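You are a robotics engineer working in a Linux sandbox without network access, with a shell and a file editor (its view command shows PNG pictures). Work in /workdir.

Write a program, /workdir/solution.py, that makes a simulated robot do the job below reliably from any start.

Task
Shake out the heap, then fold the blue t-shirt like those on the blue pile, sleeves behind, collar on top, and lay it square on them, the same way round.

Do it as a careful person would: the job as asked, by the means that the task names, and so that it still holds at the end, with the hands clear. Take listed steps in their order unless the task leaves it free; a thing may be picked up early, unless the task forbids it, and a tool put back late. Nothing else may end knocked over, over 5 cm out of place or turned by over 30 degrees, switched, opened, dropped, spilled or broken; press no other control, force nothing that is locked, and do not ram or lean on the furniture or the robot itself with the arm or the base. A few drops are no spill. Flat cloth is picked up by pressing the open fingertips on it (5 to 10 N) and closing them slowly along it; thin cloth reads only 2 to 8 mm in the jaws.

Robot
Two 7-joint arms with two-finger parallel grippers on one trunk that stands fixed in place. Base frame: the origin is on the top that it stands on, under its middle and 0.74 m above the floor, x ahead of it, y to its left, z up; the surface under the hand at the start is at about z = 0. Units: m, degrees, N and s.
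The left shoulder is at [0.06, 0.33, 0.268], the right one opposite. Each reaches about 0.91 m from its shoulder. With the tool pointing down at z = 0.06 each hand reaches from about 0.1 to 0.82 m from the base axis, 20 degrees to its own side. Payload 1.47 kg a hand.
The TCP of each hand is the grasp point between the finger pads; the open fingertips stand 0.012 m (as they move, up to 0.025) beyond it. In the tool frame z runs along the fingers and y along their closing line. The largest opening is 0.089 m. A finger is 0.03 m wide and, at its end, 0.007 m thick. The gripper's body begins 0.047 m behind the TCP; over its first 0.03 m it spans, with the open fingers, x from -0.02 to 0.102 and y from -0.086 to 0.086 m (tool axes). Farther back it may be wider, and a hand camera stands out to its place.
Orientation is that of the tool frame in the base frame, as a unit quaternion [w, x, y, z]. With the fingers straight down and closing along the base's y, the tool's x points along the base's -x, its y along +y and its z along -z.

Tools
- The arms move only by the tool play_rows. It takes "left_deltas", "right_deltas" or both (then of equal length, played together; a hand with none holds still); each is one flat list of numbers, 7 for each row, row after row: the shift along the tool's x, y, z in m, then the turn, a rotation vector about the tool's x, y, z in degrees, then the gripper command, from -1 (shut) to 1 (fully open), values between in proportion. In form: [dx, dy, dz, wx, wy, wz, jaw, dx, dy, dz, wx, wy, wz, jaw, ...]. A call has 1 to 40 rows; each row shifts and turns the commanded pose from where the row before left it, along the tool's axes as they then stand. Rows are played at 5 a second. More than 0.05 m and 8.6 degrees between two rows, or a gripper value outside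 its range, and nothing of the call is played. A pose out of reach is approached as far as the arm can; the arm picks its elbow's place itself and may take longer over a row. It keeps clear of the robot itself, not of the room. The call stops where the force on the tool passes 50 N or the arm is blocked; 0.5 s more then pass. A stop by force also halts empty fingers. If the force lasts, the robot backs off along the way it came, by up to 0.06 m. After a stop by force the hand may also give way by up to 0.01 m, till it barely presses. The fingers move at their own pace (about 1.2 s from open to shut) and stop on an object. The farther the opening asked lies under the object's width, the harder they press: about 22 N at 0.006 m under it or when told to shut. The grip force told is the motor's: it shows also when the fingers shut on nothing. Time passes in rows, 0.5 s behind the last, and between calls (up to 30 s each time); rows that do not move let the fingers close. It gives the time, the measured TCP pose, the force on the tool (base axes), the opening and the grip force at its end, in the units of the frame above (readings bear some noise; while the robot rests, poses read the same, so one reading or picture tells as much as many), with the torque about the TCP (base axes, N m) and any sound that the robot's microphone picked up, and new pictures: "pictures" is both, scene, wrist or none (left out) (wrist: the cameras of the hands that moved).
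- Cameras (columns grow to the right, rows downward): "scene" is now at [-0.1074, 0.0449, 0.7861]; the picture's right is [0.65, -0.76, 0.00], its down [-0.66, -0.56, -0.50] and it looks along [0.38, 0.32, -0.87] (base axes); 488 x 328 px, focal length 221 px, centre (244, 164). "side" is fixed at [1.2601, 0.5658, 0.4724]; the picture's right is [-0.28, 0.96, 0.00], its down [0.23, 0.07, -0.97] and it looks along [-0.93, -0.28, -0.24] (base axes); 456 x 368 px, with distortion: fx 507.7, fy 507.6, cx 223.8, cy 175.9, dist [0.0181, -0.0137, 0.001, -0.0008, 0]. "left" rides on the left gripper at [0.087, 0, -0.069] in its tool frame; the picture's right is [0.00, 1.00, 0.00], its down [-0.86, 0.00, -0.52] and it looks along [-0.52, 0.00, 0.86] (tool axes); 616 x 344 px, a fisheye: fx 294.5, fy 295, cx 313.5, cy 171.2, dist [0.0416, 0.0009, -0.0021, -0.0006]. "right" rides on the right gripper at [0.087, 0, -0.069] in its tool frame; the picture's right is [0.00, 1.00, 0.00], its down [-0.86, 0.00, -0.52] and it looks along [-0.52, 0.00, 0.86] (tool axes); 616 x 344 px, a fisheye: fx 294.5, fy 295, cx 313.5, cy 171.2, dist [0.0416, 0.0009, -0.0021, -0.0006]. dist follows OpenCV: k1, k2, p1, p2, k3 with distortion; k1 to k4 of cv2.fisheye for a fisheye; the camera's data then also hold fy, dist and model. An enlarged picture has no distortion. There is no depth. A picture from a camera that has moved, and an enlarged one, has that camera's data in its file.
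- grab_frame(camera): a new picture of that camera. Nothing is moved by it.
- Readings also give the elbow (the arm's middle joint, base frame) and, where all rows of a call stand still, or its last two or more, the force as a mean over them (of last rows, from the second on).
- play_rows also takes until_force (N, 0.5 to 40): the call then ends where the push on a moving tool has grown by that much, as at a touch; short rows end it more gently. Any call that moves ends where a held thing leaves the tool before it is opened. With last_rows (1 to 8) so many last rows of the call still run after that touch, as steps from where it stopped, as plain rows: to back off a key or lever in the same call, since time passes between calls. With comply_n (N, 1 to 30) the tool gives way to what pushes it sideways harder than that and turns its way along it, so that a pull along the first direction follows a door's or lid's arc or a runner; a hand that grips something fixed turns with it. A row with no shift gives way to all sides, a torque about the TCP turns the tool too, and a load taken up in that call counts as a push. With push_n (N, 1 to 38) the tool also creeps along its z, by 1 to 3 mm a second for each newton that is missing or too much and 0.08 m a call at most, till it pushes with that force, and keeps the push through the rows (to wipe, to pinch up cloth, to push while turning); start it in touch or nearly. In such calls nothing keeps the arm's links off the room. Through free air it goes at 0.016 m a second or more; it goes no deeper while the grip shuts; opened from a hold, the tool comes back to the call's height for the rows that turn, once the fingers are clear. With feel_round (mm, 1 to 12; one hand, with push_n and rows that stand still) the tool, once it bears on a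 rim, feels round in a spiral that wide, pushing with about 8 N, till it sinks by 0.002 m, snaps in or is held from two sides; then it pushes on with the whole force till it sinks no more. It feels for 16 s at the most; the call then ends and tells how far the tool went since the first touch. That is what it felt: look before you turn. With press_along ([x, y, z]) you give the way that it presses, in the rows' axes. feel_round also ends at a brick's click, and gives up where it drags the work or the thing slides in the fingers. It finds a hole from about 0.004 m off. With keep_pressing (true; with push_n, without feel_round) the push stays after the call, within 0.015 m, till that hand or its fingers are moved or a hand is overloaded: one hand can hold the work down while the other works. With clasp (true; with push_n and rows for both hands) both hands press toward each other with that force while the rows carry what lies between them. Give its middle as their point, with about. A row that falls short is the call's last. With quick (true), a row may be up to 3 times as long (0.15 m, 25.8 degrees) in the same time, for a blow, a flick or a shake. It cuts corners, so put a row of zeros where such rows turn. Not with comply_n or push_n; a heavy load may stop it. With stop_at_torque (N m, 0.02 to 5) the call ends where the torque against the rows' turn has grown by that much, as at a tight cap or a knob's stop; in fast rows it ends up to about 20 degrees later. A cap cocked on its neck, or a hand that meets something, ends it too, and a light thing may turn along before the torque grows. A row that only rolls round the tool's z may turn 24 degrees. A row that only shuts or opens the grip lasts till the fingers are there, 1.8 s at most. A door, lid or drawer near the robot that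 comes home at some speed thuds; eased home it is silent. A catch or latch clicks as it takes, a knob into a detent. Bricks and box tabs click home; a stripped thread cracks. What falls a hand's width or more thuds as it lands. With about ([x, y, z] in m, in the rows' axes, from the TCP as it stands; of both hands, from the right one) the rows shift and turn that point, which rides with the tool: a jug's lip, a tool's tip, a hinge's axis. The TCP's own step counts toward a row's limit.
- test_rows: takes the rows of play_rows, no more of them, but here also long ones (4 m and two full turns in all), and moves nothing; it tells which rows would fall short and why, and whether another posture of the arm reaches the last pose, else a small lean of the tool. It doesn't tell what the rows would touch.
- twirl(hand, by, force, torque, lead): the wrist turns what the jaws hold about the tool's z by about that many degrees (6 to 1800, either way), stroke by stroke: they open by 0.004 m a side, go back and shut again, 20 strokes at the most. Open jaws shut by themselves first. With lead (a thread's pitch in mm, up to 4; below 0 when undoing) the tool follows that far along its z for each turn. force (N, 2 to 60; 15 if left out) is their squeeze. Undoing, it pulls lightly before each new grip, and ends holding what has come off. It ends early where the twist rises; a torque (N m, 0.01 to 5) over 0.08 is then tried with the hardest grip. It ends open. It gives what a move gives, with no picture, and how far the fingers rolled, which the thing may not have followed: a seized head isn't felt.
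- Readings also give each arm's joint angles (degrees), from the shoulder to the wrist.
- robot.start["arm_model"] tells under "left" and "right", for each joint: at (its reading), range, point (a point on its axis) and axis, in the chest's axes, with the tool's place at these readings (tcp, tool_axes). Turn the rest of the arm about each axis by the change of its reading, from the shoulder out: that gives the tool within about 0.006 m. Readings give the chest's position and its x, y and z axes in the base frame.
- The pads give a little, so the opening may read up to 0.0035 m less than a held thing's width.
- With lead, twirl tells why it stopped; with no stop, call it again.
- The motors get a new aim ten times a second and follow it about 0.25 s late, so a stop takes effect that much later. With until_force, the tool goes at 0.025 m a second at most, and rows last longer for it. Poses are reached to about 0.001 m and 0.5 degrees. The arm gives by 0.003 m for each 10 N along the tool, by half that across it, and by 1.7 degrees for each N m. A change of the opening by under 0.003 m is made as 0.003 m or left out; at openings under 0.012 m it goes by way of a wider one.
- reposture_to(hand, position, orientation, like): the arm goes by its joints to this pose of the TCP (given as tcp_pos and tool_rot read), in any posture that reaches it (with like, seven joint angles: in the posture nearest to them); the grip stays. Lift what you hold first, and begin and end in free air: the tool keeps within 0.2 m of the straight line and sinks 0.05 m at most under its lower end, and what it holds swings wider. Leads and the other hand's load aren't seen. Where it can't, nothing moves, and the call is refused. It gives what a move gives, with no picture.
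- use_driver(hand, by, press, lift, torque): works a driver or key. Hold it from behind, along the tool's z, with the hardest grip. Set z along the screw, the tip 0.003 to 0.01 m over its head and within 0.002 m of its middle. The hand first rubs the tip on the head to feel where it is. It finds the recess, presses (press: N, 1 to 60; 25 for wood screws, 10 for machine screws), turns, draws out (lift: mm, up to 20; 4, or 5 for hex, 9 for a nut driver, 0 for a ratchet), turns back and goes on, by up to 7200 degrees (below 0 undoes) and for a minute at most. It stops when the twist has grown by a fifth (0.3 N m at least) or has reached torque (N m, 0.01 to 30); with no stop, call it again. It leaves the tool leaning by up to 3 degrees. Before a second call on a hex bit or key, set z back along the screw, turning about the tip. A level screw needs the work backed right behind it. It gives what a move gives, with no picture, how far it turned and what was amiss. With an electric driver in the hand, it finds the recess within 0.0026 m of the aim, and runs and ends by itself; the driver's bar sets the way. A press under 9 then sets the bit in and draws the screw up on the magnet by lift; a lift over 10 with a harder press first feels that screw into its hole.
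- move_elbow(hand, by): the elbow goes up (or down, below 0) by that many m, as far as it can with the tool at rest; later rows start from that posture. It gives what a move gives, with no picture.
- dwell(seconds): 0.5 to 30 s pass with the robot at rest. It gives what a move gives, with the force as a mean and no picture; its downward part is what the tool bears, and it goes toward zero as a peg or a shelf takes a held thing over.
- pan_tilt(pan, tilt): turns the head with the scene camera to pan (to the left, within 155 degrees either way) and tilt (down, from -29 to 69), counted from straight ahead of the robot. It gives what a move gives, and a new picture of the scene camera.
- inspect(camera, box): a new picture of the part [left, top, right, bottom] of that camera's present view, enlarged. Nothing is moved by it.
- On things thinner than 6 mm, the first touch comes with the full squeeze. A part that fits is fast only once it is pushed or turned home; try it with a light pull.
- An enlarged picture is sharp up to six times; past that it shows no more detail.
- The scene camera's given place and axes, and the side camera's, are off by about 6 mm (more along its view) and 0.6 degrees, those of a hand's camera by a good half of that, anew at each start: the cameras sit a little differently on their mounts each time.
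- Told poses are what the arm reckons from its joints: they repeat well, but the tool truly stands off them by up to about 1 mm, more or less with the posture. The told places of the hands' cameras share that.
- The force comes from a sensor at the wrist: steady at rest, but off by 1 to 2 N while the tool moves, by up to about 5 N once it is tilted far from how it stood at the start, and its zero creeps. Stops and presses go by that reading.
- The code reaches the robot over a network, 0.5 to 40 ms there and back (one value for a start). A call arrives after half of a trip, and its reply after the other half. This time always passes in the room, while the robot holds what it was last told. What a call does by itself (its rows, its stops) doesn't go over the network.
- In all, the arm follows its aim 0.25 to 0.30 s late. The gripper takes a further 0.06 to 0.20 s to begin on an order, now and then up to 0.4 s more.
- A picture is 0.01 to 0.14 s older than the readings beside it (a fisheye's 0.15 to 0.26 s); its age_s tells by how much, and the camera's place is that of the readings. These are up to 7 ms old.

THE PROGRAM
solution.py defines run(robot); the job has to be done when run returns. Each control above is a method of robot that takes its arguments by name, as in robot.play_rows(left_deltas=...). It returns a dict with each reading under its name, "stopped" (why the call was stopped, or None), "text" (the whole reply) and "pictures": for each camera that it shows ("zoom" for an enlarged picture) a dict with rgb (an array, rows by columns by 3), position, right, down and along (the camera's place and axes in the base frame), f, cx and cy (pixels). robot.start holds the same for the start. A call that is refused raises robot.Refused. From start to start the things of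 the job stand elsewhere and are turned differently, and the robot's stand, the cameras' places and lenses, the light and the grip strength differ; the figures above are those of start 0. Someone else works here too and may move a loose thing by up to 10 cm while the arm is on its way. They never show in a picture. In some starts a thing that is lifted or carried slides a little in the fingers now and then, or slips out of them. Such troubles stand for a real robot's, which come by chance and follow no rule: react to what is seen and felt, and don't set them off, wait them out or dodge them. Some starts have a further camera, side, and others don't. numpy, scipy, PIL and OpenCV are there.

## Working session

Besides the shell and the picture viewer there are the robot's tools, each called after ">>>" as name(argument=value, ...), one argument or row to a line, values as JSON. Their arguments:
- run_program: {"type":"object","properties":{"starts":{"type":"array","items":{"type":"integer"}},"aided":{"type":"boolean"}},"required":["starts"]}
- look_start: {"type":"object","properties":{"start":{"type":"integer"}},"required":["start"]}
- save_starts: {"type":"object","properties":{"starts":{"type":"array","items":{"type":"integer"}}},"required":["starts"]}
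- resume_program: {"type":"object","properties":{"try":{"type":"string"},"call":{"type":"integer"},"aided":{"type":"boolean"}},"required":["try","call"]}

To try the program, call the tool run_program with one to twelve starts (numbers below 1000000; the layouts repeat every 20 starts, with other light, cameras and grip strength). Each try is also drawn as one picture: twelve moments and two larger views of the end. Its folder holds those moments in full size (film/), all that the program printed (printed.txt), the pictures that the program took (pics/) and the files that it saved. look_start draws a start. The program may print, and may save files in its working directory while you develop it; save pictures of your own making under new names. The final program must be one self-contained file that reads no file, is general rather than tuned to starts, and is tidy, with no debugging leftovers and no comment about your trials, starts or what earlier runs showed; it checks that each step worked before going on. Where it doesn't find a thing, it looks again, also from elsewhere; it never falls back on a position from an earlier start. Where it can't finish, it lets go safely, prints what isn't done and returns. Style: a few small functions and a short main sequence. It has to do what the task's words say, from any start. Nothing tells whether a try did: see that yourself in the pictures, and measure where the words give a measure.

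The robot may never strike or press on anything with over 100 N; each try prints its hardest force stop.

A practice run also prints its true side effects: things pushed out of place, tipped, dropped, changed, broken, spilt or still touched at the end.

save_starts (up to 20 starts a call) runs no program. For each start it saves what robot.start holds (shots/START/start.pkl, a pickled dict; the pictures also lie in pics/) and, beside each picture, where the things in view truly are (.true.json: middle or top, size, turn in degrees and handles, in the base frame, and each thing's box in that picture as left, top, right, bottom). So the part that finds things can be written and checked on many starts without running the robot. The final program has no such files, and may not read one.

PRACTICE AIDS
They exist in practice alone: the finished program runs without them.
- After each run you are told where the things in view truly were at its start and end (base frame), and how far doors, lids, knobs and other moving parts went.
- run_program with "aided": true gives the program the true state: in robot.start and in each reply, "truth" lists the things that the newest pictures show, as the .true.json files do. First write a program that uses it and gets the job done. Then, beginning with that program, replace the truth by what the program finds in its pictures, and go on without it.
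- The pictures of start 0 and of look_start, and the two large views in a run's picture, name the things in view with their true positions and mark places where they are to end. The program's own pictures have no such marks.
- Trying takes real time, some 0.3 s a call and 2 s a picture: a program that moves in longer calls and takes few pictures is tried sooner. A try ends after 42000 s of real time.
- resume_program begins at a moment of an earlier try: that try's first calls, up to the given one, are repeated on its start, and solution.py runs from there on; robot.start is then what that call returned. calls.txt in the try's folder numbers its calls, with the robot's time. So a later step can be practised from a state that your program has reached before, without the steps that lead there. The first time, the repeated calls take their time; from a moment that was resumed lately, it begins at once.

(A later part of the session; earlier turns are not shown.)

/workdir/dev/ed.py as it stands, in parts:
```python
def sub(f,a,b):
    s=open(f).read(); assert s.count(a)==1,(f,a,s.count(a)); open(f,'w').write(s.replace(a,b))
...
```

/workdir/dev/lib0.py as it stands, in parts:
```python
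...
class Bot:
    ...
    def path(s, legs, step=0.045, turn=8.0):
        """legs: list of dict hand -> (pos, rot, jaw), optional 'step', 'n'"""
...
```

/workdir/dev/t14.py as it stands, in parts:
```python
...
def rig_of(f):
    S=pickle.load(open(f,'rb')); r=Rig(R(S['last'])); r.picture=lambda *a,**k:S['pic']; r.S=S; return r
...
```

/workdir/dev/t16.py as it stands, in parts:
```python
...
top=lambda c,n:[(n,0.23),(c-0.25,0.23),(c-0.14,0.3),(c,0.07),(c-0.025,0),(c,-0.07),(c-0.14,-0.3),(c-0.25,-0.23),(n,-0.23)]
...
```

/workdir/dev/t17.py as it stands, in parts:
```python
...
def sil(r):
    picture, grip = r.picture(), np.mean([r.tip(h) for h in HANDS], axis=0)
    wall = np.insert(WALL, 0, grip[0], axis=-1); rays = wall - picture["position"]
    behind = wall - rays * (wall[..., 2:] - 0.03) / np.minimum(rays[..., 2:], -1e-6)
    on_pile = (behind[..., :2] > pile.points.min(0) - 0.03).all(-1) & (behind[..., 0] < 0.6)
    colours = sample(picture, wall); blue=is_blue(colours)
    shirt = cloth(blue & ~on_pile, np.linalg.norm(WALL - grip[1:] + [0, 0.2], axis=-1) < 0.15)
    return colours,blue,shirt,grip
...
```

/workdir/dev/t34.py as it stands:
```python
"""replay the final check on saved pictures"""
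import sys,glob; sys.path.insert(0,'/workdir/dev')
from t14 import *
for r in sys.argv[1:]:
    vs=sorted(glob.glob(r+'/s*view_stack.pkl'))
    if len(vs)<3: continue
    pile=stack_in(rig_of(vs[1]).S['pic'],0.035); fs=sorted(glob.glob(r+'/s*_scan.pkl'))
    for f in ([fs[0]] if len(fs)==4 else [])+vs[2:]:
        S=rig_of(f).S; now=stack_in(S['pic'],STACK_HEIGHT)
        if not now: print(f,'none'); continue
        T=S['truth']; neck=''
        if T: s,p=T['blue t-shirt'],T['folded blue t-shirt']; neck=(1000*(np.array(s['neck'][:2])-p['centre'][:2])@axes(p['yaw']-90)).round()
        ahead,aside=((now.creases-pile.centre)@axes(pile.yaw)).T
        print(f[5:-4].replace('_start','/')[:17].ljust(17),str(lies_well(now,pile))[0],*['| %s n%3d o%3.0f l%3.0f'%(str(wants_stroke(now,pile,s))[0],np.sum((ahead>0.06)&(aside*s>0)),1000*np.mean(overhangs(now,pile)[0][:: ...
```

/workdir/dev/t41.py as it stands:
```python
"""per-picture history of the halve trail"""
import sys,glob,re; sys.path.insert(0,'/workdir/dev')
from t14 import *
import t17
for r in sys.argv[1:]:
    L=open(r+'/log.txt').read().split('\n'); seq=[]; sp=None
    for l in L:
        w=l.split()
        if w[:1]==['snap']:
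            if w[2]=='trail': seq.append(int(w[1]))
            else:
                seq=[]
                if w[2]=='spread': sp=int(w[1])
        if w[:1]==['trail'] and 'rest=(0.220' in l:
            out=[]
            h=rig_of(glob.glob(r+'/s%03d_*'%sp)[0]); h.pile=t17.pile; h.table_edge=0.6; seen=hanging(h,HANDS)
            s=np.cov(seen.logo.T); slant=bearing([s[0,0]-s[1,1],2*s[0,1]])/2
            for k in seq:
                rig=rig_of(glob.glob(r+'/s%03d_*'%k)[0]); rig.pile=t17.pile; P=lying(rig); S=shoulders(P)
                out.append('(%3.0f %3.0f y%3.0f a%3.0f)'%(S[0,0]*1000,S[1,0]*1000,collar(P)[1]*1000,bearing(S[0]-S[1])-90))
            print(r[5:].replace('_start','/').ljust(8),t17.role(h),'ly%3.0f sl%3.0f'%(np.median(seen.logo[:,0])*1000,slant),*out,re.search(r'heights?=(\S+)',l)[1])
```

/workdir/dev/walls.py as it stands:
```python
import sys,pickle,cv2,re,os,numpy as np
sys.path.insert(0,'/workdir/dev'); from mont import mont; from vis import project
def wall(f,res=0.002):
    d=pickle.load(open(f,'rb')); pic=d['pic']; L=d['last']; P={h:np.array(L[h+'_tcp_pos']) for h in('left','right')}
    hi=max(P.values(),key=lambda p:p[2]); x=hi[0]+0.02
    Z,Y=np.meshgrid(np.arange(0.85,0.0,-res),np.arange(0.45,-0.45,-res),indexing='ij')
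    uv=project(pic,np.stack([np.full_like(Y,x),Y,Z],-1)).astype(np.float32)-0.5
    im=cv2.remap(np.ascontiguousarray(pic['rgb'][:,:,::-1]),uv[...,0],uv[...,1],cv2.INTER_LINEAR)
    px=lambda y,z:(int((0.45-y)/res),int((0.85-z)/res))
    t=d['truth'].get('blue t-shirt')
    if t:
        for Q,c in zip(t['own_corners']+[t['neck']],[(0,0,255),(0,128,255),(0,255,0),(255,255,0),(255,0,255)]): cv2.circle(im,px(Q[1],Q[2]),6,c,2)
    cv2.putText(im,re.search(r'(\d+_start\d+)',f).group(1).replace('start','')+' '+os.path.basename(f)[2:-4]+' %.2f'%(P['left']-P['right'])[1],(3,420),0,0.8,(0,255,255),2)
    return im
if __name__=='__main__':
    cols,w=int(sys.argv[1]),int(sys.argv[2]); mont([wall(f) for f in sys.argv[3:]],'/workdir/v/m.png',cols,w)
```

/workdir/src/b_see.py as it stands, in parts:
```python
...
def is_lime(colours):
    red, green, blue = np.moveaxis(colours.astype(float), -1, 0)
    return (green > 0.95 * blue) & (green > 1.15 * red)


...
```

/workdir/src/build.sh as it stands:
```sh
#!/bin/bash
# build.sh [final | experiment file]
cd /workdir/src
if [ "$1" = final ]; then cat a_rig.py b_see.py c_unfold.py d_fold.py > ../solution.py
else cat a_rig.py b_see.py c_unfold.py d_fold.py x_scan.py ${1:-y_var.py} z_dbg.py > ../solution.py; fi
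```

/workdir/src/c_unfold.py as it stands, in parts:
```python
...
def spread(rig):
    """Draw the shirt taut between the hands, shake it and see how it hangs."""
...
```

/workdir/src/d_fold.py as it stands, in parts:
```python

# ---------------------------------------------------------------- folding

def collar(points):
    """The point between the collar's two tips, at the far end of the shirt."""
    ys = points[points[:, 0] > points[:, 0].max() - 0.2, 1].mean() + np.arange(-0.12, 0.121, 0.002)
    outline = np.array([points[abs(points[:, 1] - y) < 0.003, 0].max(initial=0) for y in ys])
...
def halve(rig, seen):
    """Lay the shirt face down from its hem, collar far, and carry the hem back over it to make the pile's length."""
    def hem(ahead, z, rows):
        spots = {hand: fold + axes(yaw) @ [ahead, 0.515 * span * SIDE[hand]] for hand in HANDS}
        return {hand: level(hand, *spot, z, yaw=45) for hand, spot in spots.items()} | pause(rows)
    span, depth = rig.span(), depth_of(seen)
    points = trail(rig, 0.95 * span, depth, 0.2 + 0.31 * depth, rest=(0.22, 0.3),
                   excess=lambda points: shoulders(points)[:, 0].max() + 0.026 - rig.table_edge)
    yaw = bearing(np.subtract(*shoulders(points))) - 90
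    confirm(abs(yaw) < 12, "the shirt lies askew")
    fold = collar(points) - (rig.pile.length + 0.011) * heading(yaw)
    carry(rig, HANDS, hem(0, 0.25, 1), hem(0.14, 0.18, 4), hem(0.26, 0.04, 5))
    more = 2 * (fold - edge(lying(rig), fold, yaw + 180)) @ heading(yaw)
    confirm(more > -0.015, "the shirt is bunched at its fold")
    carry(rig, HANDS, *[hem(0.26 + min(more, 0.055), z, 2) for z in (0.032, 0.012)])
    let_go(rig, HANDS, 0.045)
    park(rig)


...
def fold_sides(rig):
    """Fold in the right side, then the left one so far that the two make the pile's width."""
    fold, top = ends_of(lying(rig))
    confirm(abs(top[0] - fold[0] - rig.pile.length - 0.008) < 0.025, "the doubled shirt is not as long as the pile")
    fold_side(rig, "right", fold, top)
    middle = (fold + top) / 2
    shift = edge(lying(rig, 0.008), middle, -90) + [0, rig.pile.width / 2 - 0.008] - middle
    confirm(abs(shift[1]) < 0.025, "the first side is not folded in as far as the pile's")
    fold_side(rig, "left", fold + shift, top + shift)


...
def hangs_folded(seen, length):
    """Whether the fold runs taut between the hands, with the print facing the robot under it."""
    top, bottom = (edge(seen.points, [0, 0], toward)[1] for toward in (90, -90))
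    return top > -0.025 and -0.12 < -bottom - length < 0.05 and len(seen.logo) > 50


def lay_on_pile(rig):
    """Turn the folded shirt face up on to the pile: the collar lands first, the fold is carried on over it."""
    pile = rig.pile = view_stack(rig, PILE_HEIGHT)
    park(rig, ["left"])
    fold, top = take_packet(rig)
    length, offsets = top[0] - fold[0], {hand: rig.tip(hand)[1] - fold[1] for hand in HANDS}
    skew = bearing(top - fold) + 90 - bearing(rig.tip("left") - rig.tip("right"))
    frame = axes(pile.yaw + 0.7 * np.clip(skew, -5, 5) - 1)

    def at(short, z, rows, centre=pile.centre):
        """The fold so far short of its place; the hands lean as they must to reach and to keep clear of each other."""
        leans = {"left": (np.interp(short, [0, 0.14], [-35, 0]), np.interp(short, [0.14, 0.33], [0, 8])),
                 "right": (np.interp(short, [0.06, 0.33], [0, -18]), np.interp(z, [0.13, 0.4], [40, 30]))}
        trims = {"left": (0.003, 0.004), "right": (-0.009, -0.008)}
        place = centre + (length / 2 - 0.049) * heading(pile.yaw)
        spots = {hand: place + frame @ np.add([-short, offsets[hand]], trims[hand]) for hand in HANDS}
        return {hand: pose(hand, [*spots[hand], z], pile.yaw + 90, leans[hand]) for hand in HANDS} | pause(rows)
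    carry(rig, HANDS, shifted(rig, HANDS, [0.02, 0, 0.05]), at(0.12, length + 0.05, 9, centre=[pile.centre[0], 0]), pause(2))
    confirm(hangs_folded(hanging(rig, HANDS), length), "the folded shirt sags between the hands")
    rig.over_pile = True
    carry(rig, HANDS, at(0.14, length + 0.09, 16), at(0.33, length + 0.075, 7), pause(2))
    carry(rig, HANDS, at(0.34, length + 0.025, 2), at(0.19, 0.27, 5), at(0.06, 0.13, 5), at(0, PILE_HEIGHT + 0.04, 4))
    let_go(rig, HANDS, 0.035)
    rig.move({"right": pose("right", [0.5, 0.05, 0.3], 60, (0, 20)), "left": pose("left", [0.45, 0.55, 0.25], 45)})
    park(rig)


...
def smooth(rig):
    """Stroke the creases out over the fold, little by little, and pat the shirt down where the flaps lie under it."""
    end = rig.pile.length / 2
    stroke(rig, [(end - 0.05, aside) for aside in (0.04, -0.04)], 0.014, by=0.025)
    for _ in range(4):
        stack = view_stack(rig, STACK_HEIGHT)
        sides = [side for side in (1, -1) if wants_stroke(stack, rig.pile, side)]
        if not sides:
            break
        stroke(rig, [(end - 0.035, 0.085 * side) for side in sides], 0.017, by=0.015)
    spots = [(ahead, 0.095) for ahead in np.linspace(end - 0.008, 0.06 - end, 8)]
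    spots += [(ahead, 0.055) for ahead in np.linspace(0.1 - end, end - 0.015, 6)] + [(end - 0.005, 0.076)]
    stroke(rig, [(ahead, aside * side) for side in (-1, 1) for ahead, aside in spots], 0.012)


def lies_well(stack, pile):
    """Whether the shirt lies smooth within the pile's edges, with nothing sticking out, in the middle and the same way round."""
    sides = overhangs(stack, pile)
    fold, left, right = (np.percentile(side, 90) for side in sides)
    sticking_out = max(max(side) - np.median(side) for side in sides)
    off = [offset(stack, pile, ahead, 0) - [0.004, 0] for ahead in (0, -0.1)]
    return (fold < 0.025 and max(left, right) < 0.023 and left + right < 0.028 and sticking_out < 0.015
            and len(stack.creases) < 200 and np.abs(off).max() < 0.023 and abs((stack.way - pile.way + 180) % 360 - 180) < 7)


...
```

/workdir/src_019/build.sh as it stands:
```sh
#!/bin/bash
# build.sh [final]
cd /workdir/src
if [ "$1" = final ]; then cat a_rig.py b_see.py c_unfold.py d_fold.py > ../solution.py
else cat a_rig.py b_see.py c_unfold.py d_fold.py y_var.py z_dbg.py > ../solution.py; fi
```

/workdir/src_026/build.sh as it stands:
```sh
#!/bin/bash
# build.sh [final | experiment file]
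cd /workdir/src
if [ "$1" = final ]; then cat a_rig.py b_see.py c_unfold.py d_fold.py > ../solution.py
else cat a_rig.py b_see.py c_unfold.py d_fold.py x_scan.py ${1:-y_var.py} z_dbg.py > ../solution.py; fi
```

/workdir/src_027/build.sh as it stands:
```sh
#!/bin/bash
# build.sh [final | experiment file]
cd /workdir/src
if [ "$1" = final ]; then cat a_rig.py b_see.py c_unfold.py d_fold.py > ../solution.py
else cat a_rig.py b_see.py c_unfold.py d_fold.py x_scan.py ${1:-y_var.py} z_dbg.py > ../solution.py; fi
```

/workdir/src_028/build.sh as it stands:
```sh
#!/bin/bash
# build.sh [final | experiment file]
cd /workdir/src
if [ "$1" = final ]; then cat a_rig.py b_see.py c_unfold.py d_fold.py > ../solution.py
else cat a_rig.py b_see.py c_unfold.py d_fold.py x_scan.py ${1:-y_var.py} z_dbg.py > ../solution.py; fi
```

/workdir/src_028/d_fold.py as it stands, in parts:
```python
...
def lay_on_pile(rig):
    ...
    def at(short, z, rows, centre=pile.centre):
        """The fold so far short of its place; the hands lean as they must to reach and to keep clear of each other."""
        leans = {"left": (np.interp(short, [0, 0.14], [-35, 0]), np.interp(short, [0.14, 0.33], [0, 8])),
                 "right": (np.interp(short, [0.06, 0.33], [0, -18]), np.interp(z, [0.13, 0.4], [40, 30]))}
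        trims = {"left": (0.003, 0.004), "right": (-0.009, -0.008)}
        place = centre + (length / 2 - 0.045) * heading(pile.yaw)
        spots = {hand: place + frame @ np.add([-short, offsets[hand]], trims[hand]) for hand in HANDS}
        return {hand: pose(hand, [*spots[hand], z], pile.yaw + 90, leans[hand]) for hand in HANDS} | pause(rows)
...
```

```bash
cd /workdir; cp -r src src_029; python dev/story.py runs/029_*; python dev/t34.py runs/029_*; python dev/t44.py runs/029_*; python dev/t22.py last runs/029_*
```

```text
420 DR.75 <7:H001 T203 .69> lowR <9:H001 T300 .44> lowL <11:T202 T300 .63> [d.51 n0] corners <14:H102 H001 .42> [d.67 n0] HALVE@166 more0.048 yaw-5.3 flipped(carry right [-48,) flipped(let_go right [-48,) flipped(let_go right [-36,) flipped(park left [-122,) flipped(park right [-93,) flipped(carry left [-52,) flipped(let_go left [-52,) flipped(let_go left [-39,) FOLD_S@212 TAKE_P@225 CHECK True ABORT _ 317 wall 3150.2
422 short(pinch right 0.013) short(carry right 0.028) DR.44 DL.73 <9:H100 T312 .66> lowR <11:H100 T200 .50> lowL <13:T301 T200 .61> [d.50 n0] corners <16:H002 H101 .41> flipped(carry left [-50,) flipped(let_go left [-50,) ROUND <18:H102 H004 .33> MISS(shake_out:is twisted 189.400 0.004@189) DL.75 <21:H102 T312 .63> lowL <23:T201 T312 .42> [d.54 n2] corners <28:H101 H002 .39> [d.65 n0] flipped(carry right [-92,) flipped(carry right [-103,) flipped(let_go right [-102,) HALVE@306 more0.030 yaw0.76 flipped(carry right [-45,) flipped(let_go right [-44,) flipped(carry left [-50,) flipped(let_go left [-50,) FOLD_S@347 TAKE_P@361 CHECK False ABORT _ 464 wall 4487.6
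425 short(carry right 0.013) DR.41 DL.68 <9:H002 T200 .69> lowR <11:H002 T301 .46> lowL <13:T200 T301 .65> [d.51 n0] corners <16:H101 H002 .42> [d.68 n0] HALVE@173 more0.041 yaw-2.2 flipped(park left [-122,) flipped(carry left [-49,) flipped(let_go left [-49,) flipped(let_go left [-33,) FOLD_S@217 TAKE_P@228 CHECK True ABORT _ 319 wall 3238.4
427 DR.45 DL.75 <9:H009 T204 .59> lowR <11:H011 T300 .56> lowL <13:T202 T300 .63> [d.45 n2] corners <18:H101 H002 .41> [d.66 n0] HALVE@181 more0.033 yaw1.14 flipped(carry right [-49,) flipped(let_go right [-49,) flipped(park left [-124,) flipped(carry left [-41,) flipped(let_go left [-41,) FOLD_S@228 TAKE_P@250 CHECK True ABORT _ 364 wall 3621.9
433 short(carry right 0.014) DR.41 DL.71 <9:H000 T202 .71> lowR <11:H000 T300 .47> lowL <13:T201 T300 .63> [d.51 n0] corners <16:H101 H002 .42> [d.70 n0] HALVE@180 more0.030 yaw-0.3 flipped(carry right [-38,) flipped(let_go right [-38,) flipped(park left [-122,) flipped(carry left [-42,) flipped(let_go left [-42,) FOLD_S@226 TAKE_P@238 flipped(stroke left [96,) flipped(stroke left [96,) CHECK True ABORT _ 353 wall 3376.9
436 short(carry right 0.024) DR.30 DL.67 <9:H100 T300 .64> lowL <11:H000 T300 .50> lowL <13:T200 T300 .64> [d.47 n2] corners <18:H102 H001 .41> [d.67 n0] HALVE@184 more0.045 yaw-0.3 flipped(carry right [-43,) flipped(let_go right [-43,) flipped(park left [-121,) flipped(carry left [-50,) flipped(let_go left [-50,) flipped(let_go left [-36,) FOLD_S@228 TAKE_P@239 MISS(lay_on_pile:shirt sags between the@242) CHECK False ABORT _ 342 wall 3343.3
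029/420/s026_view F | T n133 o -8 l -3 | T n403 o-10 l  8 | turn  3.3 pw  0.9 [2. 7.] [-167.   -1.]
029/420/s027_view T | T n  0 o -8 l -2 | T n 17 o-11 l 10 | turn  3.4 pw  0.9 [4. 7.] [-167.   -1.]
029/420/s028_view T | F n  0 o -7 l  9 | F n  0 o-11 l 12 | turn  0.9 pw  0.9 [11. 11.] [-166.    1.]
029/420/s031_view T | F n  5 o -8 l  7 | T n 32 o-10 l 16 | turn  2.7 pw  0.9 [11.  7.] [-167.    2.]
029/422/s040_view F | T n164 o -1 l-11 | T n377 o-10 l-23 | turn -3.5 pw  0.7 [-17.   7.] [-168.    6.]
029/422/s041_view F | F n  0 o  5 l -3 | T n 53 o-10 l-21 | turn -5.1 pw  0.7 [-11.   7.] [-167.    7.]
029/422/s042_view F | F n  0 o  5 l -2 | T n 26 o -9 l-20 | turn -5.0 pw  0.7 [-11.   6.] [-167.    7.]
029/422/s043_view F | F n  0 o  6 l -2 | T n 23 o -9 l-19 | turn -4.9 pw  0.7 [-11.   6.] [-167.    7.]
029/422/s044_view F | F n  0 o  5 l -2 | T n 13 o -9 l-20 | turn -5.1 pw  0.7 [-11.   7.] [-167.    7.]
029/422/s047_view F | F n  0 o  5 l  2 | T n 31 o -9 l-21 | turn -6.4 pw  0.7 [-9.  6.] [-165.    8.]
029/425/s028_view F | T n205 o -6 l  2 | T n375 o -9 l -1 | turn -1.0 pw  0.7 [ 0. 20.] [-167.   17.]
029/425/s029_view T | F n  0 o -1 l  9 | T n 55 o -5 l  6 | turn -1.0 pw  0.7 [ 8. 22.] [-167.   17.]
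029/425/s030_view T | F n  0 o -1 l  7 | F n  0 o -2 l  9 | turn  0.5 pw  0.7 [ 8. 19.] [-167.   17.]
029/425/s033_view T | F n  0 o -3 l  8 | F n  0 o -2 l 11 | turn  0.9 pw  0.7 [10. 16.] [-167.   16.]
029/427/s030_view F | T n312 o -7 l -6 | T n431 o-11 l-13 | turn -2.0 pw  0.9 [-9. -1.] [-171.    2.]
029/427/s031_view F | T n164 o -7 l -1 | T n243 o -8 l -3 | turn -0.5 pw  0.9 [-2. -4.] [-171.    2.]
029/427/s032_view T | T n  0 o -5 l  0 | T n155 o -9 l  1 | turn  0.2 pw  0.9 [ 0. -5.] [-171.    2.]
029/427/s033_view T | F n  0 o  1 l  6 | T n135 o -3 l 13 | turn  2.0 pw  0.9 [ 9. -9.] [-170.    3.]
029/427/s034_view T | F n  0 o -3 l  3 | T n116 o -5 l 14 | turn  3.3 pw  0.9 [  9. -11.] [-169.    3.]
029/427/s037_view T | F n  0 o -2 l  8 | T n124 o -5 l  9 | turn  0.4 pw  0.9 [ 9. -8.] [-167.    4.]
029/433/s028_view F | T n210 o -6 l-15 | T n256 o-10 l-14 | turn  0.2 pw  0.6 [-14. -16.] [-181.  -17.]
029/433/s029_view T | T n 28 o -7 l-12 | T n 67 o-10 l -8 | turn  1.0 pw  0.6 [-10. -18.] [-181.  -17.]
029/433/s030_view T | T n 22 o -8 l-11 | T n  0 o-11 l -4 | turn  2.0 pw  0.6 [ -7. -20.] [-181.  -17.]
029/433/s031_view F | T n 18 o -7 l -8 | F n  0 o -9 l  6 | turn  4.0 pw  0.6 [ -1. -24.] [-179.  -18.]
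029/433/s032_view T | T n 20 o -8 l -6 | F n  0 o -9 l  4 | turn  3.0 pw  0.6 [ -1. -23.] [-179.  -17.]
029/433/s035_view T | T n 22 o -7 l -5 | T n  0 o-10 l  3 | turn  2.3 pw  0.6 [ -1. -19.] [-178.  -19.]
029/436/s030_view F | T n209 o -6 l  5 | T n352 o -8 l-12 | turn -4.7 pw  1.2 [-3. 31.] [-172.   24.]
029/436/s031_view F | F n  0 o -7 l  8 | T n 51 o -7 l -3 | turn -3.2 pw  1.2 [ 2. 29.] [-171.   22.]
029/436/s032_view F | F n  0 o -7 l  7 | T n  0 o -5 l -2 | turn -2.4 pw  1.2 [ 2. 27.] [-170.   21.]
029/436/s033_view T | T n  0 o -7 l  3 | F n  0 o  2 l  7 | turn  1.2 pw  1.2 [ 5. 19.] [-167.   17.]
029/436/s034_view F | F n  0 o -4 l 14 | F n  0 o  4 l  8 | turn -1.8 pw  1.2 [11. 27.] [-167.   18.]
029/436/s037_view F | F n  0 o -5 l 14 | F n  2 o  2 l  9 | turn -1.5 pw  1.2 [12. 24.] [-168.   18.]
029/420/s031_view neck  -167    2 sh  -144  131 -146 -142 fold   157  126  173 -113 logo    12   11   3.0 pred     2 pile     4    4   346  276
029/422/s047_view neck  -165    8 sh  -133  129 -156 -140 fold   191  121  159 -146 logo    -8   -4  -6.6 pred    18 pile     2   -2   353  283
029/425/s033_view neck  -167   16 sh  -147  124 -118 -144 fold   178  125  175 -115 logo    10   17   0.6 pred    15 pile     1    5   352  280
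029/427/s037_view neck  -167    4 sh  -127  145 -136 -131 fold   176  128  169 -143 logo     9   -7   0.9 pred   -10 pile    -1    0   353  282
029/433/s035_view neck  -178  -19 sh  -139  134 -157 -136 fold   147  137  165 -136 logo    -1  -15   2.3 pred   -22 pile     0    1   350  281
029/436/s037_view neck  -168   18 sh  -146  127 -130 -136 fold   163  127  177 -114 logo    12   21  -1.4 pred    25 pile     3    2   349  281
[ 0.74601681 -0.09525351  0.00178239] 0.004711200021632132
```

View /workdir/v/m.png

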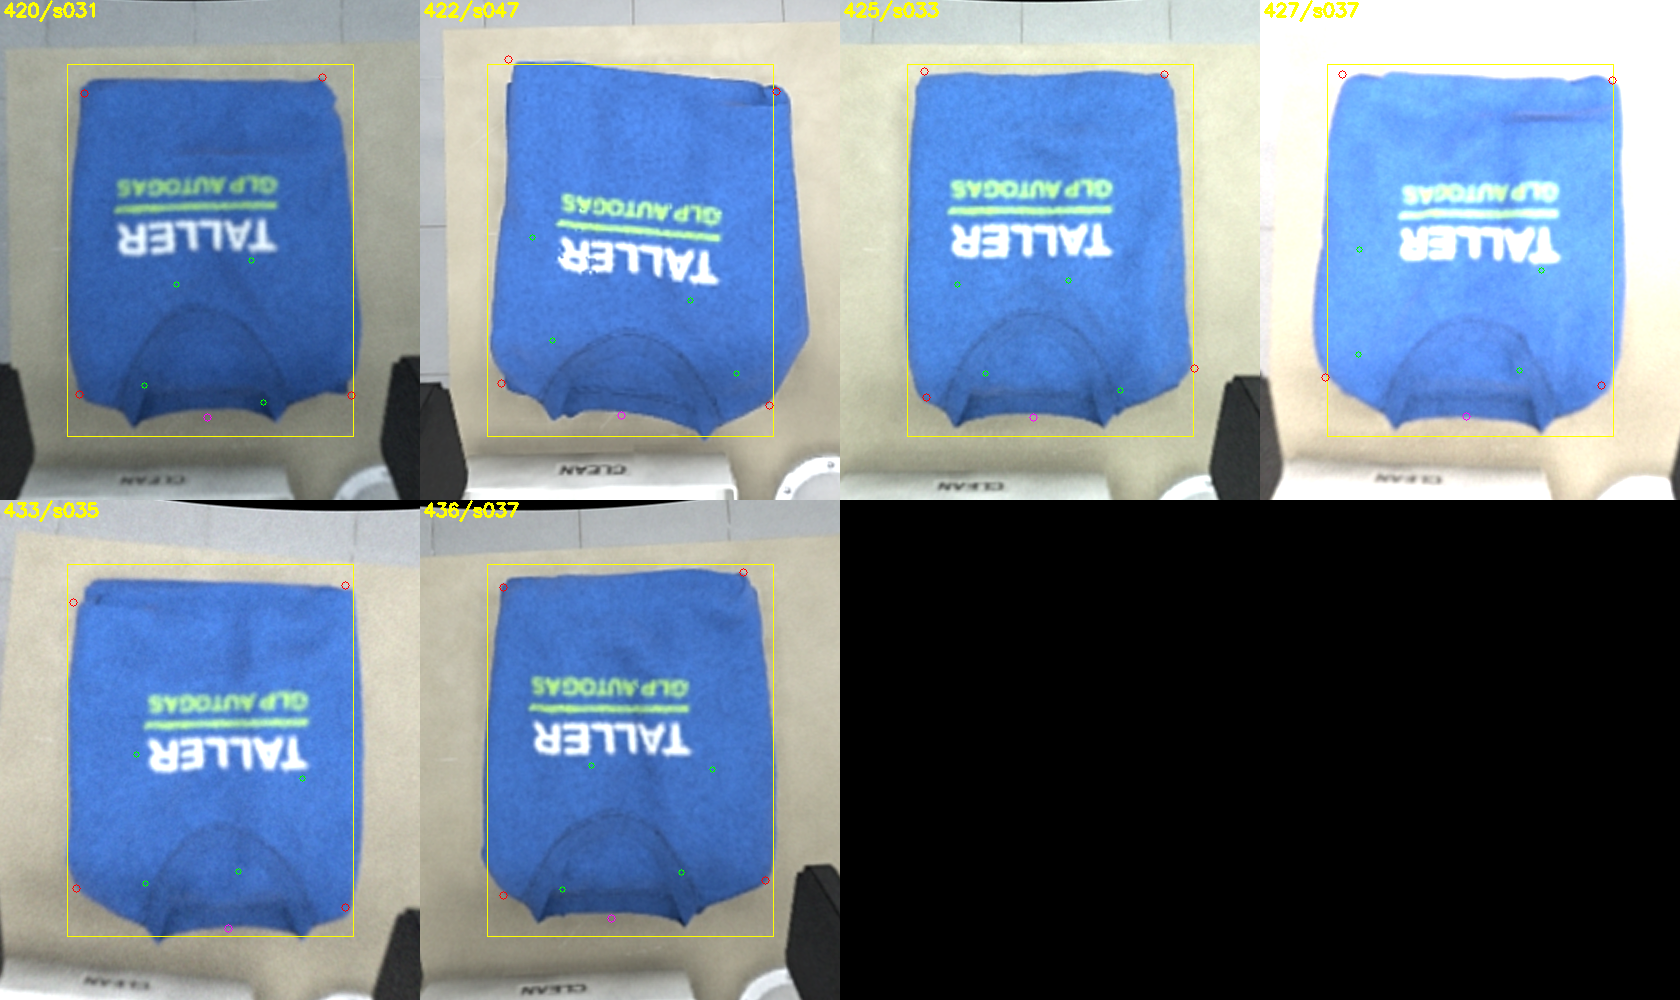

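```bash
cd /workdir; grep -E "hangs_folded|^breadth|^firm_up|^lay_on" runs/029_*/log.txt | cut -c14-230; tail -32 runs/029_start433/log.txt | cut -c1-170; python dev/orth.py 5 380 $(for r in 422 436 433 427; do d=runs/029_start$r; n=$(ls $d/s*_fold_sides.pkl | tail -2); k=$(ls $d/s*_lay_on_pile.pkl | tail -1 | sed 's/.*\/s0*\([0-9]*\)_.*/\1/'); echo $n $(ls $d/s$(printf %03d $((k-3)))_*) $(ls $d/s$(printf %03d $((k-1)))_*) $(ls $d/s$(printf %03d $k)_*); done); cp v/m.png v/m1.png; python dev/walls.py 6 310 runs/029_*/s*lay_on_pile.pkl runs/029_start422/s*spread.pkl
```

```text
t420/log.txt:breadth t=216.3 w=0.0888,0.0403 ->0.262 through=[0.38,-0.023]
t420/log.txt:firm_up t=225.5 w=0.0067,0.0081 ->None _=0
t420/log.txt:hangs_folded t=228.5 w=0.0067,0.0078 ->True length=0.356 top=0.010 bottom=-0.350
t420/log.txt:lay_on_pile t=245.3 w=0.0348,0.0344 ->None fold=[0.202,-0.009] top=[0.558,-0.037] skew=1.891 frame=[[1.0,0.005],[-0.005,1.0]] length=0.356 offsets=(0.090,-0.088)
t422/log.txt:breadth t=351.7 w=0.0888,0.0404 ->0.274 through=[0.387,-0.018]
t422/log.txt:firm_up t=361.5 w=0.0072,0.0072 ->None _=0
t422/log.txt:hangs_folded t=364.5 w=0.0068,0.0068 ->True length=0.361 top=0.017 bottom=-0.363
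t422/log.txt:lay_on_pile t=380.9 w=0.0348,0.0348 ->None fold=[0.206,-0.01] top=[0.567,-0.026] skew=-1.588 frame=[[0.998,0.058],[-0.058,0.998]] length=0.361 offsets=(0.101,-0.101)
t425/log.txt:breadth t=220.2 w=0.0884,0.0396 ->0.248 through=[0.369,-0.012]
t425/log.txt:firm_up t=228.8 w=0.0072,0.0076 ->None _=0
t425/log.txt:hangs_folded t=232.6 w=0.0072,0.0076 ->True length=0.357 top=0.017 bottom=-0.319
t425/log.txt:lay_on_pile t=250.7 w=0.0352,0.0352 ->None fold=[0.19,-0.011] top=[0.547,-0.013] skew=1.524 frame=[[1.0,-0.004],[0.004,1.0]] length=0.357 offsets=(0.088,-0.085)
t427/log.txt:breadth t=232.1 w=0.089,0.0397 ->0.268 through=[0.389,0.008]
t427/log.txt:firm_up t=250.4 w=0.008,0.008 ->None _=1
t427/log.txt:hangs_folded t=253.4 w=0.008,0.008 ->True length=0.354 top=0.012 bottom=-0.336
t427/log.txt:lay_on_pile t=271.5 w=0.0352,0.0349 ->None fold=[0.212,0.019] top=[0.566,-0.003] skew=-2.038 frame=[[1.0,0.018],[-0.018,1.0]] length=0.354 offsets=(0.102,-0.102)
t433/log.txt:breadth t=230.2 w=0.0888,0.0396 ->0.262 through=[0.358,-0.009]
t433/log.txt:firm_up t=238.2 w=0.0064,0.006 ->None _=0
t433/log.txt:hangs_folded t=241.2 w=0.0064,0.006 ->True length=0.356 top=0.010 bottom=-0.346
t433/log.txt:lay_on_pile t=259.1 w=0.0352,0.0352 ->None fold=[0.18,0.002] top=[0.536,-0.019] skew=0.922 frame=[[0.997,-0.074],[0.074,0.997]] length=0.356 offsets=(0.098,-0.101)
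t436/log.txt:breadth t=231.2 w=0.0884,0.0396 ->0.258 through=[0.376,-0.014]
t436/log.txt:firm_up t=239.9 w=0.0073,0.0068 ->None _=0
t436/log.txt:hangs_folded t=242.9 w=0.0073,0.0068 ->False length=0.356 top=0.014 bottom=-0.346
t436/log.txt:lay_on_pile t=262.0 w=0.0352,0.0348 ->None fold=[0.198,-0.019] top=[0.554,-0.009] skew=5.467 frame=[[1.0,0.019],[-0.019,1.0]] length=0.356 offsets=(0.089,-0.088)
GRIPS 0.0064 0.006
  snap 27 lay_on_pile t=241.2 neck [0.359, -0.014, 0.072] top 0.432
hangs_folded t=241.2 w=0.0064,0.006 ->True length=0.356 top=0.010 bottom=-0.346
GRIPS 0.0064 0.006
GRIPS 0.0064 0.006
lay_on_pile t=259.1 w=0.0352,0.0352 ->None fold=[0.18,0.002] top=[0.536,-0.019] skew=0.922 frame=[[0.997,-0.074],[0.074,0.997]] length=0.356 offsets=(0.098,-0.101)
  snap 28 view_stack t=261.1 neck [0.195, 0.474, 0.041] top 0.089
  snap 29 view_stack t=270.1 neck [0.195, 0.474, 0.041] top 0.087
wants_stroke t=270.1 w=0.0888,0.0352 ->True side=1 beyond=-0.007
wants_stroke t=270.1 w=0.0888,0.0352 ->True side=-1 beyond=-0.010
  snap 30 view_stack t=278.8 neck [0.195, 0.474, 0.041] top 0.079
wants_stroke t=278.8 w=0.0888,0.0352 ->True side=1 beyond=-0.008
wants_stroke t=278.8 w=0.0888,0.0352 ->True side=-1 beyond=-0.011
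  snap 31 view_stack t=287.4 neck [0.197, 0.473, 0.041] top 0.079
wants_stroke t=287.4 w=0.0888,0.0352 ->True side=1 beyond=-0.007
wants_stroke t=287.4 w=0.0888,0.0352 ->False side=-1 beyond=-0.009
  flipped stroke left [96, -34, -118, 107, -35, 60, -3]
  snap 32 view_stack t=293.4 neck [0.197, 0.474, 0.041] top 0.079
wants_stroke t=293.4 w=0.0888,0.0352 ->True side=1 beyond=-0.008
wants_stroke t=293.4 w=0.0888,0.0352 ->False side=-1 beyond=-0.009
  flipped stroke left [96, -35, -117, 107, -36, 61, -2]
  slow stroke 214 rows 47.100
  snap 33 scan t=346.4 neck [0.198, 0.473, 0.041] top 0.073
  snap 34 scan t=347.8 neck [0.198, 0.473, 0.041] top 0.073
TOP , 'centre': [0.385, 0.503, 0.051], 'corners': [[0.224, 0.628, 0.046], [0.229, 0.358, 0.057], [0.55, 0.386, 0.053], [0.509, 0.656, 0.056]], '
  snap 35 view_stack t=349.0 neck [0.198, 0.473, 0.041] top 0.073
  reposture left 353.500
lies_well t=353.5 w=0.0888,0.0352 ->True fold=-0.007 left=-0.000 right=0.010 sticking_out=0.002 off=([-0.005,-0.015],[-0.005,-0.019])
CHECK True
lies_well t=353.5 w=0.0888,0.0352 ->None
ABORT _ 353.500
wall 3376.961
```

View /workdir/v/m1.png

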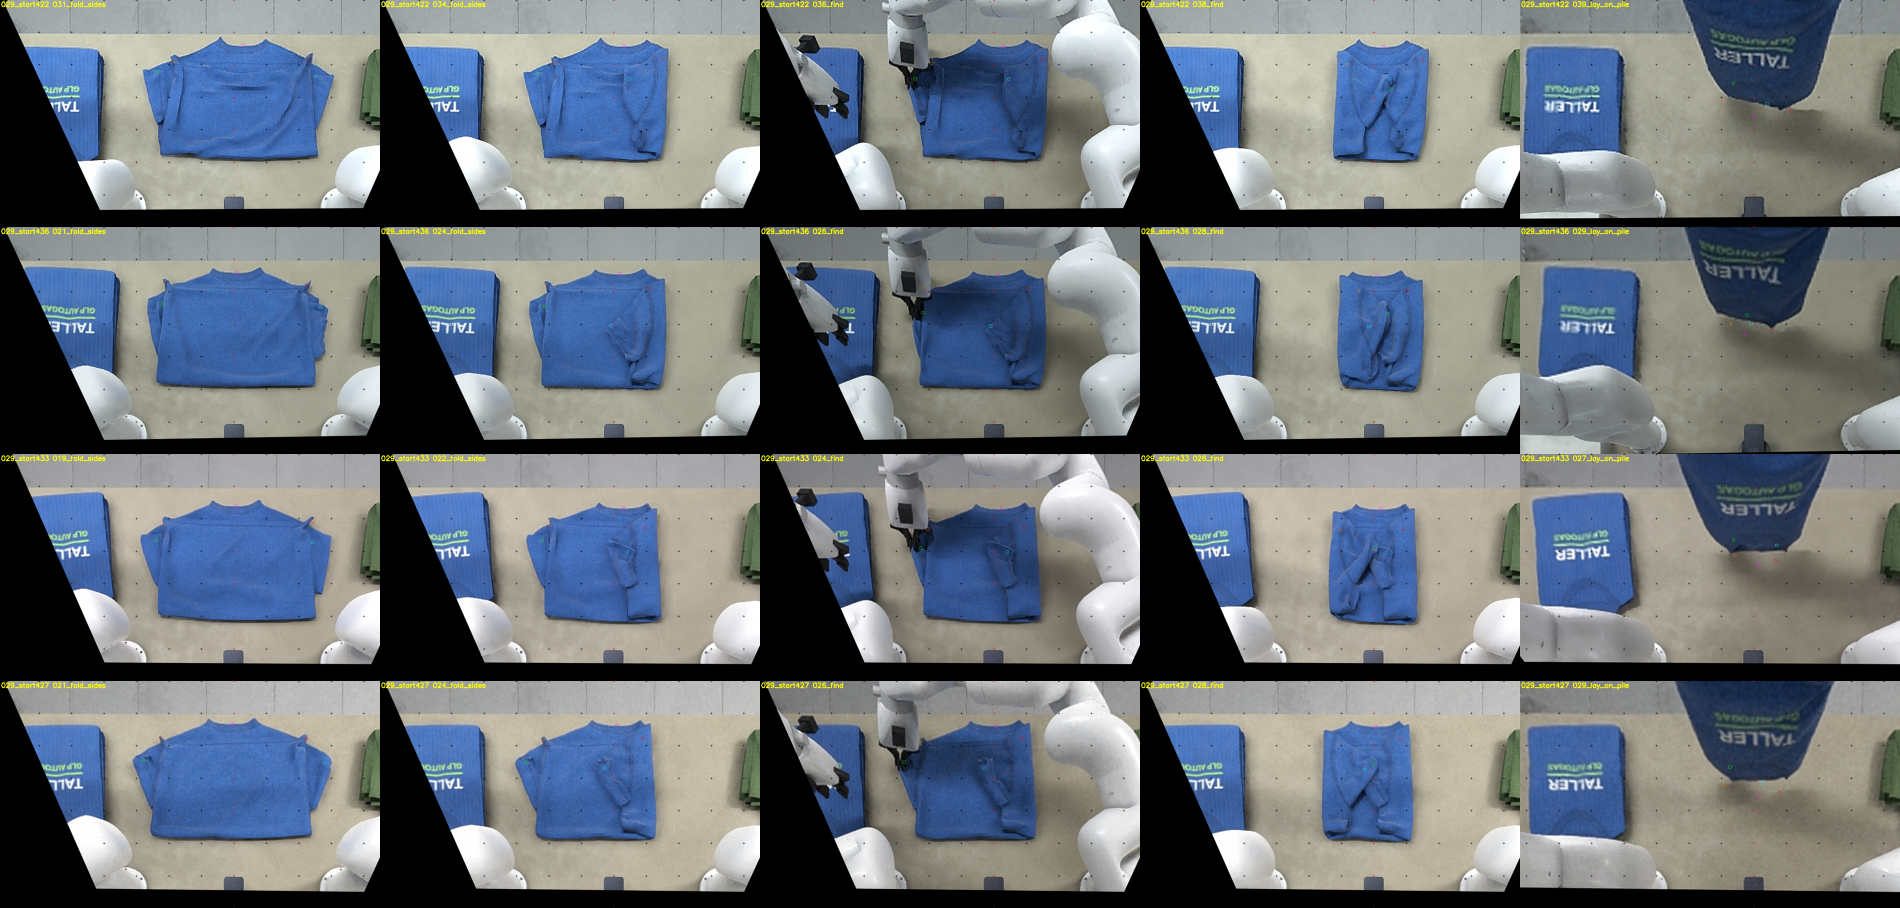

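View /workdir/v/m.png

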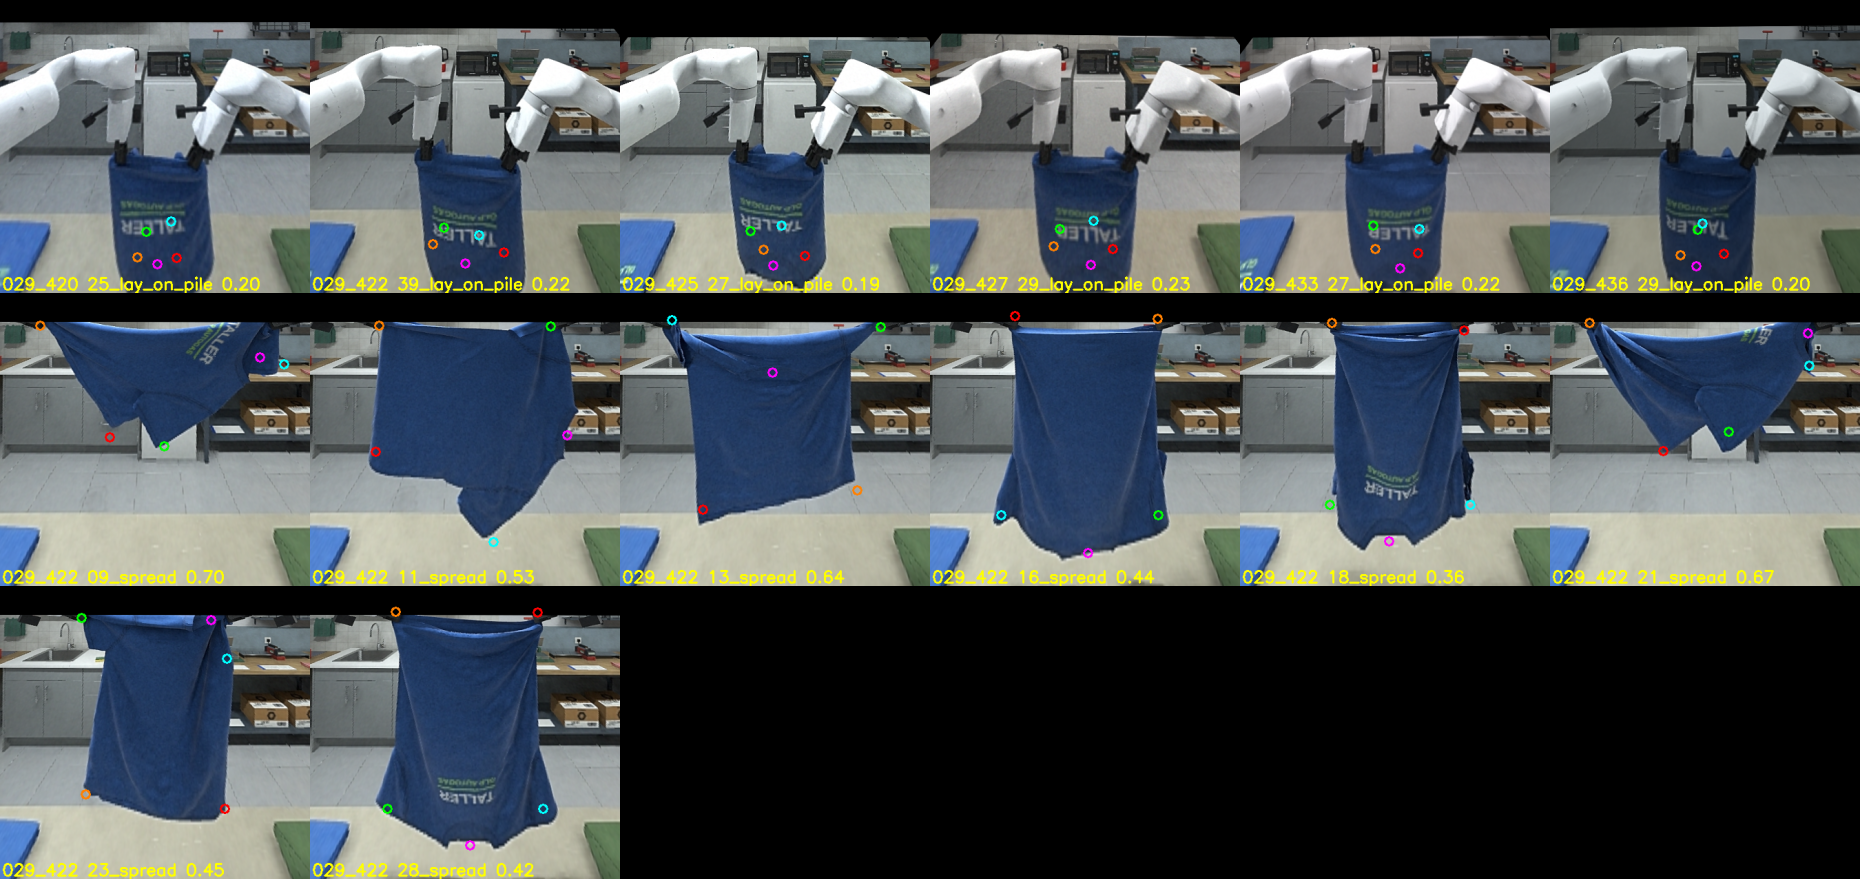

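```bash
cd /workdir; python dev/t41.py runs/02[4-9]_* > /tmp/t41.txt; python - <<'E'
import re,numpy as np
R=[]
for l in open('/tmp/t41.txt'):
    m=re.findall(r'\((\d+) (\d+) y',l)
    if len(m)==1: R.append([float(l.split()[-1]),max(map(int,m[0])),np.mean(list(map(int,m[0])))])
R=np.array(sorted(R)); print(R[:,:2].T); print(np.polyfit(R[:,0],R[:,1],1))
E
cat > dev/t45.py <<'E'
import sys,glob; sys.path.insert(0,'/workdir/dev')
from t17 import *
for r in sys.argv[1:]:
    o=[]
    for f in sorted(glob.glob(r+'/s*spread.pkl')+glob.glob(r+'/s*lay_on_pile.pkl')):
        rig=rig_of(f); colours,blue,shirt,grip=sil(rig)
        lime = is_lime(colours) & ndimage.binary_erosion(ndimage.binary_fill_holes(ndimage.binary_closing(shirt, iterations=4)), iterations=2)
        pale = ndimage.binary_erosion(shirt, iterations=3) & ~blue
        o.append('%d/%d'%(lime.sum(),pale.sum()))
    print(r[5:],*o)
E
python dev/t45.py runs/02[89]_*
```

```text
[[4.01e-01 4.01e-01 4.01e-01 4.01e-01 4.02e-01 4.02e-01 4.02e-01 4.03e-01
  4.03e-01 4.04e-01 4.05e-01 4.05e-01 4.05e-01 4.05e-01 4.05e-01 4.06e-01
  4.06e-01 4.06e-01 4.06e-01 4.07e-01 4.07e-01 4.07e-01 4.07e-01 4.07e-01
  4.08e-01 4.08e-01 4.09e-01 4.09e-01 4.09e-01 4.10e-01 4.12e-01 4.14e-01
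  4.16e-01 4.16e-01 4.17e-01]
 [5.48e+02 5.50e+02 5.54e+02 5.66e+02 5.50e+02 5.66e+02 5.70e+02 5.42e+02
  5.42e+02 5.40e+02 5.44e+02 5.46e+02 5.52e+02 5.60e+02 5.62e+02 5.30e+02
  5.34e+02 5.38e+02 5.72e+02 5.36e+02 5.42e+02 5.44e+02 5.46e+02 5.56e+02
  5.32e+02 5.68e+02 5.34e+02 5.36e+02 5.38e+02 5.42e+02 5.24e+02 5.26e+02
  5.16e+02 5.34e+02 5.16e+02]]
[-2294.14398281  1477.32163324]
028_start401 0/0 206/465 0/0 209/620 225/682
028_start403 0/0 221/630 0/6 285/979 244/724
028_start406 177/500 0/0 0/0 196/546 0/0 248/766 189/549 0/0 257/707 269/872
028_start409 0/0 230/547 0/0 262/691 164/637
028_start411 0/0 212/529 0/0 274/677 222/709
028_start419 0/0 228/539 0/0 281/738 239/683
029_start420 0/0 216/508 0/0 221/711 211/698
029_start422 0/0 0/0 0/1 0/1 157/554 5/0 0/0 195/602 227/694
029_start425 0/0 238/512 0/0 252/627 235/668
029_start427 0/0 240/587 0/0 281/762 299/867
029_start433 0/0 123/516 0/0 247/740 271/865
029_start436 0/0 265/576 0/0 267/707 30/0
```

```bash
cd /workdir; cat > /tmp/e3.py <<'E'
import sys; sys.path.insert(0,'/workdir/dev')
from ed import *
sub(D,"# ---------------------------------------------------------------- folding\n","""# ---------------------------------------------------------------- folding

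EXTRA_LENGTH = 0.026  # the packet is folded longer than the pile, as it shortens when it is turned and laid

""")
sub(D,"depth, 0.2 + 0.31 * depth, rest","depth, 0.403, rest")
sub(D,"(rig.pile.length + 0.011)","(rig.pile.length + EXTRA_LENGTH)")
sub(D,"hem(0, 0.25, 1), hem(0.14, 0.18, 4), hem(0.26, 0.04, 5)","hem(0.01, 0.235, 2), hem(0.135, 0.17, 4), hem(0.245, 0.04, 5)")
sub(D,"hem(0.26 + min(more","hem(0.245 + min(more")
sub(D,"abs(top[0] - fold[0] - rig.pile.length - 0.008) < 0.025","abs(top[0] - fold[0] - rig.pile.length - EXTRA_LENGTH) < 0.023")
sub(D,'"""Whether the fold runs taut between the hands, with the print facing the robot under it."""','"""Whether the fold runs taut between the hands, and nothing has come undone under it."""')
sub(D," and len(seen.logo) > 50","")
sub(D,"(length / 2 - 0.049)","(length / 2 - 0.045)")
sub(D,"at(0.33, length + 0.075, 7)","at(0.34, length + 0.075, 7)")
sub(D,"at(0.34, length + 0.025, 2), at(0.19, 0.27, 5)","at(0.35, length + 0.025, 2), at(0.195, 0.28, 5)")
sub(D,"[(end - 0.05, aside) for aside in (0.04, -0.04)]","[(end - 0.042, aside) for aside in (0.04, -0.04)]")
sub(D,"    for _ in range(4):\n        stack = view","    for inside in 0.028, 0.015, 0.045, 0.02:\n        stack = view")
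sub(D,"(end - 0.035, 0.085 * side)","(end - inside, 0.085 * side)")
sub(D,"np.abs(off).max() < 0.023 and","(np.abs(off) < [0.022, 0.025]).all() and")
E
python /tmp/e3.py; bash src/build.sh; for p in "[0.385,0.543,-3]" "[0.351,0.543,7]" "[0.385,0.483,7]"; do SP=0.68 TOP=42/s011 python dev/t16.py "$p" 2>&1 | grep -vE "^(wants|GRIPS|swap|spread|trail|ends|dangle|take_any|far_edge|get_ready|breadth|firm|take_p|hangs|fold_s|halve|PILE|lies|TOP|wall|ABORT)" | cut -c1-200; echo ----; done
```

```text
['lay_on_pile'] call 90 t=178.0 rows 25 {'gap': (0.038, 23)} {'left': [0.2, 0.67, 0.46], 'right': [0.17, 0.44, 0.45]}
278.29999999999995 115
  reposture left 4.000
  reposture right 8.000
lay_on_pile t=186.9 w=0.0350000065,0.0350000065 ->None fold=[0.226,-0.012] top=[0.589,-0.047] skew=-2.159 frame=[[0.995,0.096],[-0.096,0.995]] length=0.363 offsets=(0.102,-0.102)
  slow stroke 212 rows 45.400
CHECK True

----
['lay_on_pile'] call 90 t=178.0 rows 25 {'gap': (0.032, 23)} {'left': [0.14, 0.64, 0.46], 'right': [0.15, 0.41, 0.46]}
266.4999999999999 115
  reposture left 4.000
  reposture right 8.000
lay_on_pile t=186.7 w=0.0350000065,0.0350000065 ->None fold=[0.226,-0.012] top=[0.589,-0.047] skew=-2.159 frame=[[0.997,-0.078],[0.078,0.997]] length=0.363 offsets=(0.102,-0.102)
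  slow stroke 212 rows 45.400
CHECK False

----
267.0999999999999 115
  reposture left 4.000
  reposture right 8.000
lay_on_pile t=186.9 w=0.0350000065,0.0350000065 ->None fold=[0.226,-0.012] top=[0.589,-0.047] skew=-2.159 frame=[[0.997,-0.078],[0.078,0.997]] length=0.363 offsets=(0.102,-0.102)
  slow stroke 212 rows 45.400
CHECK False

----
```

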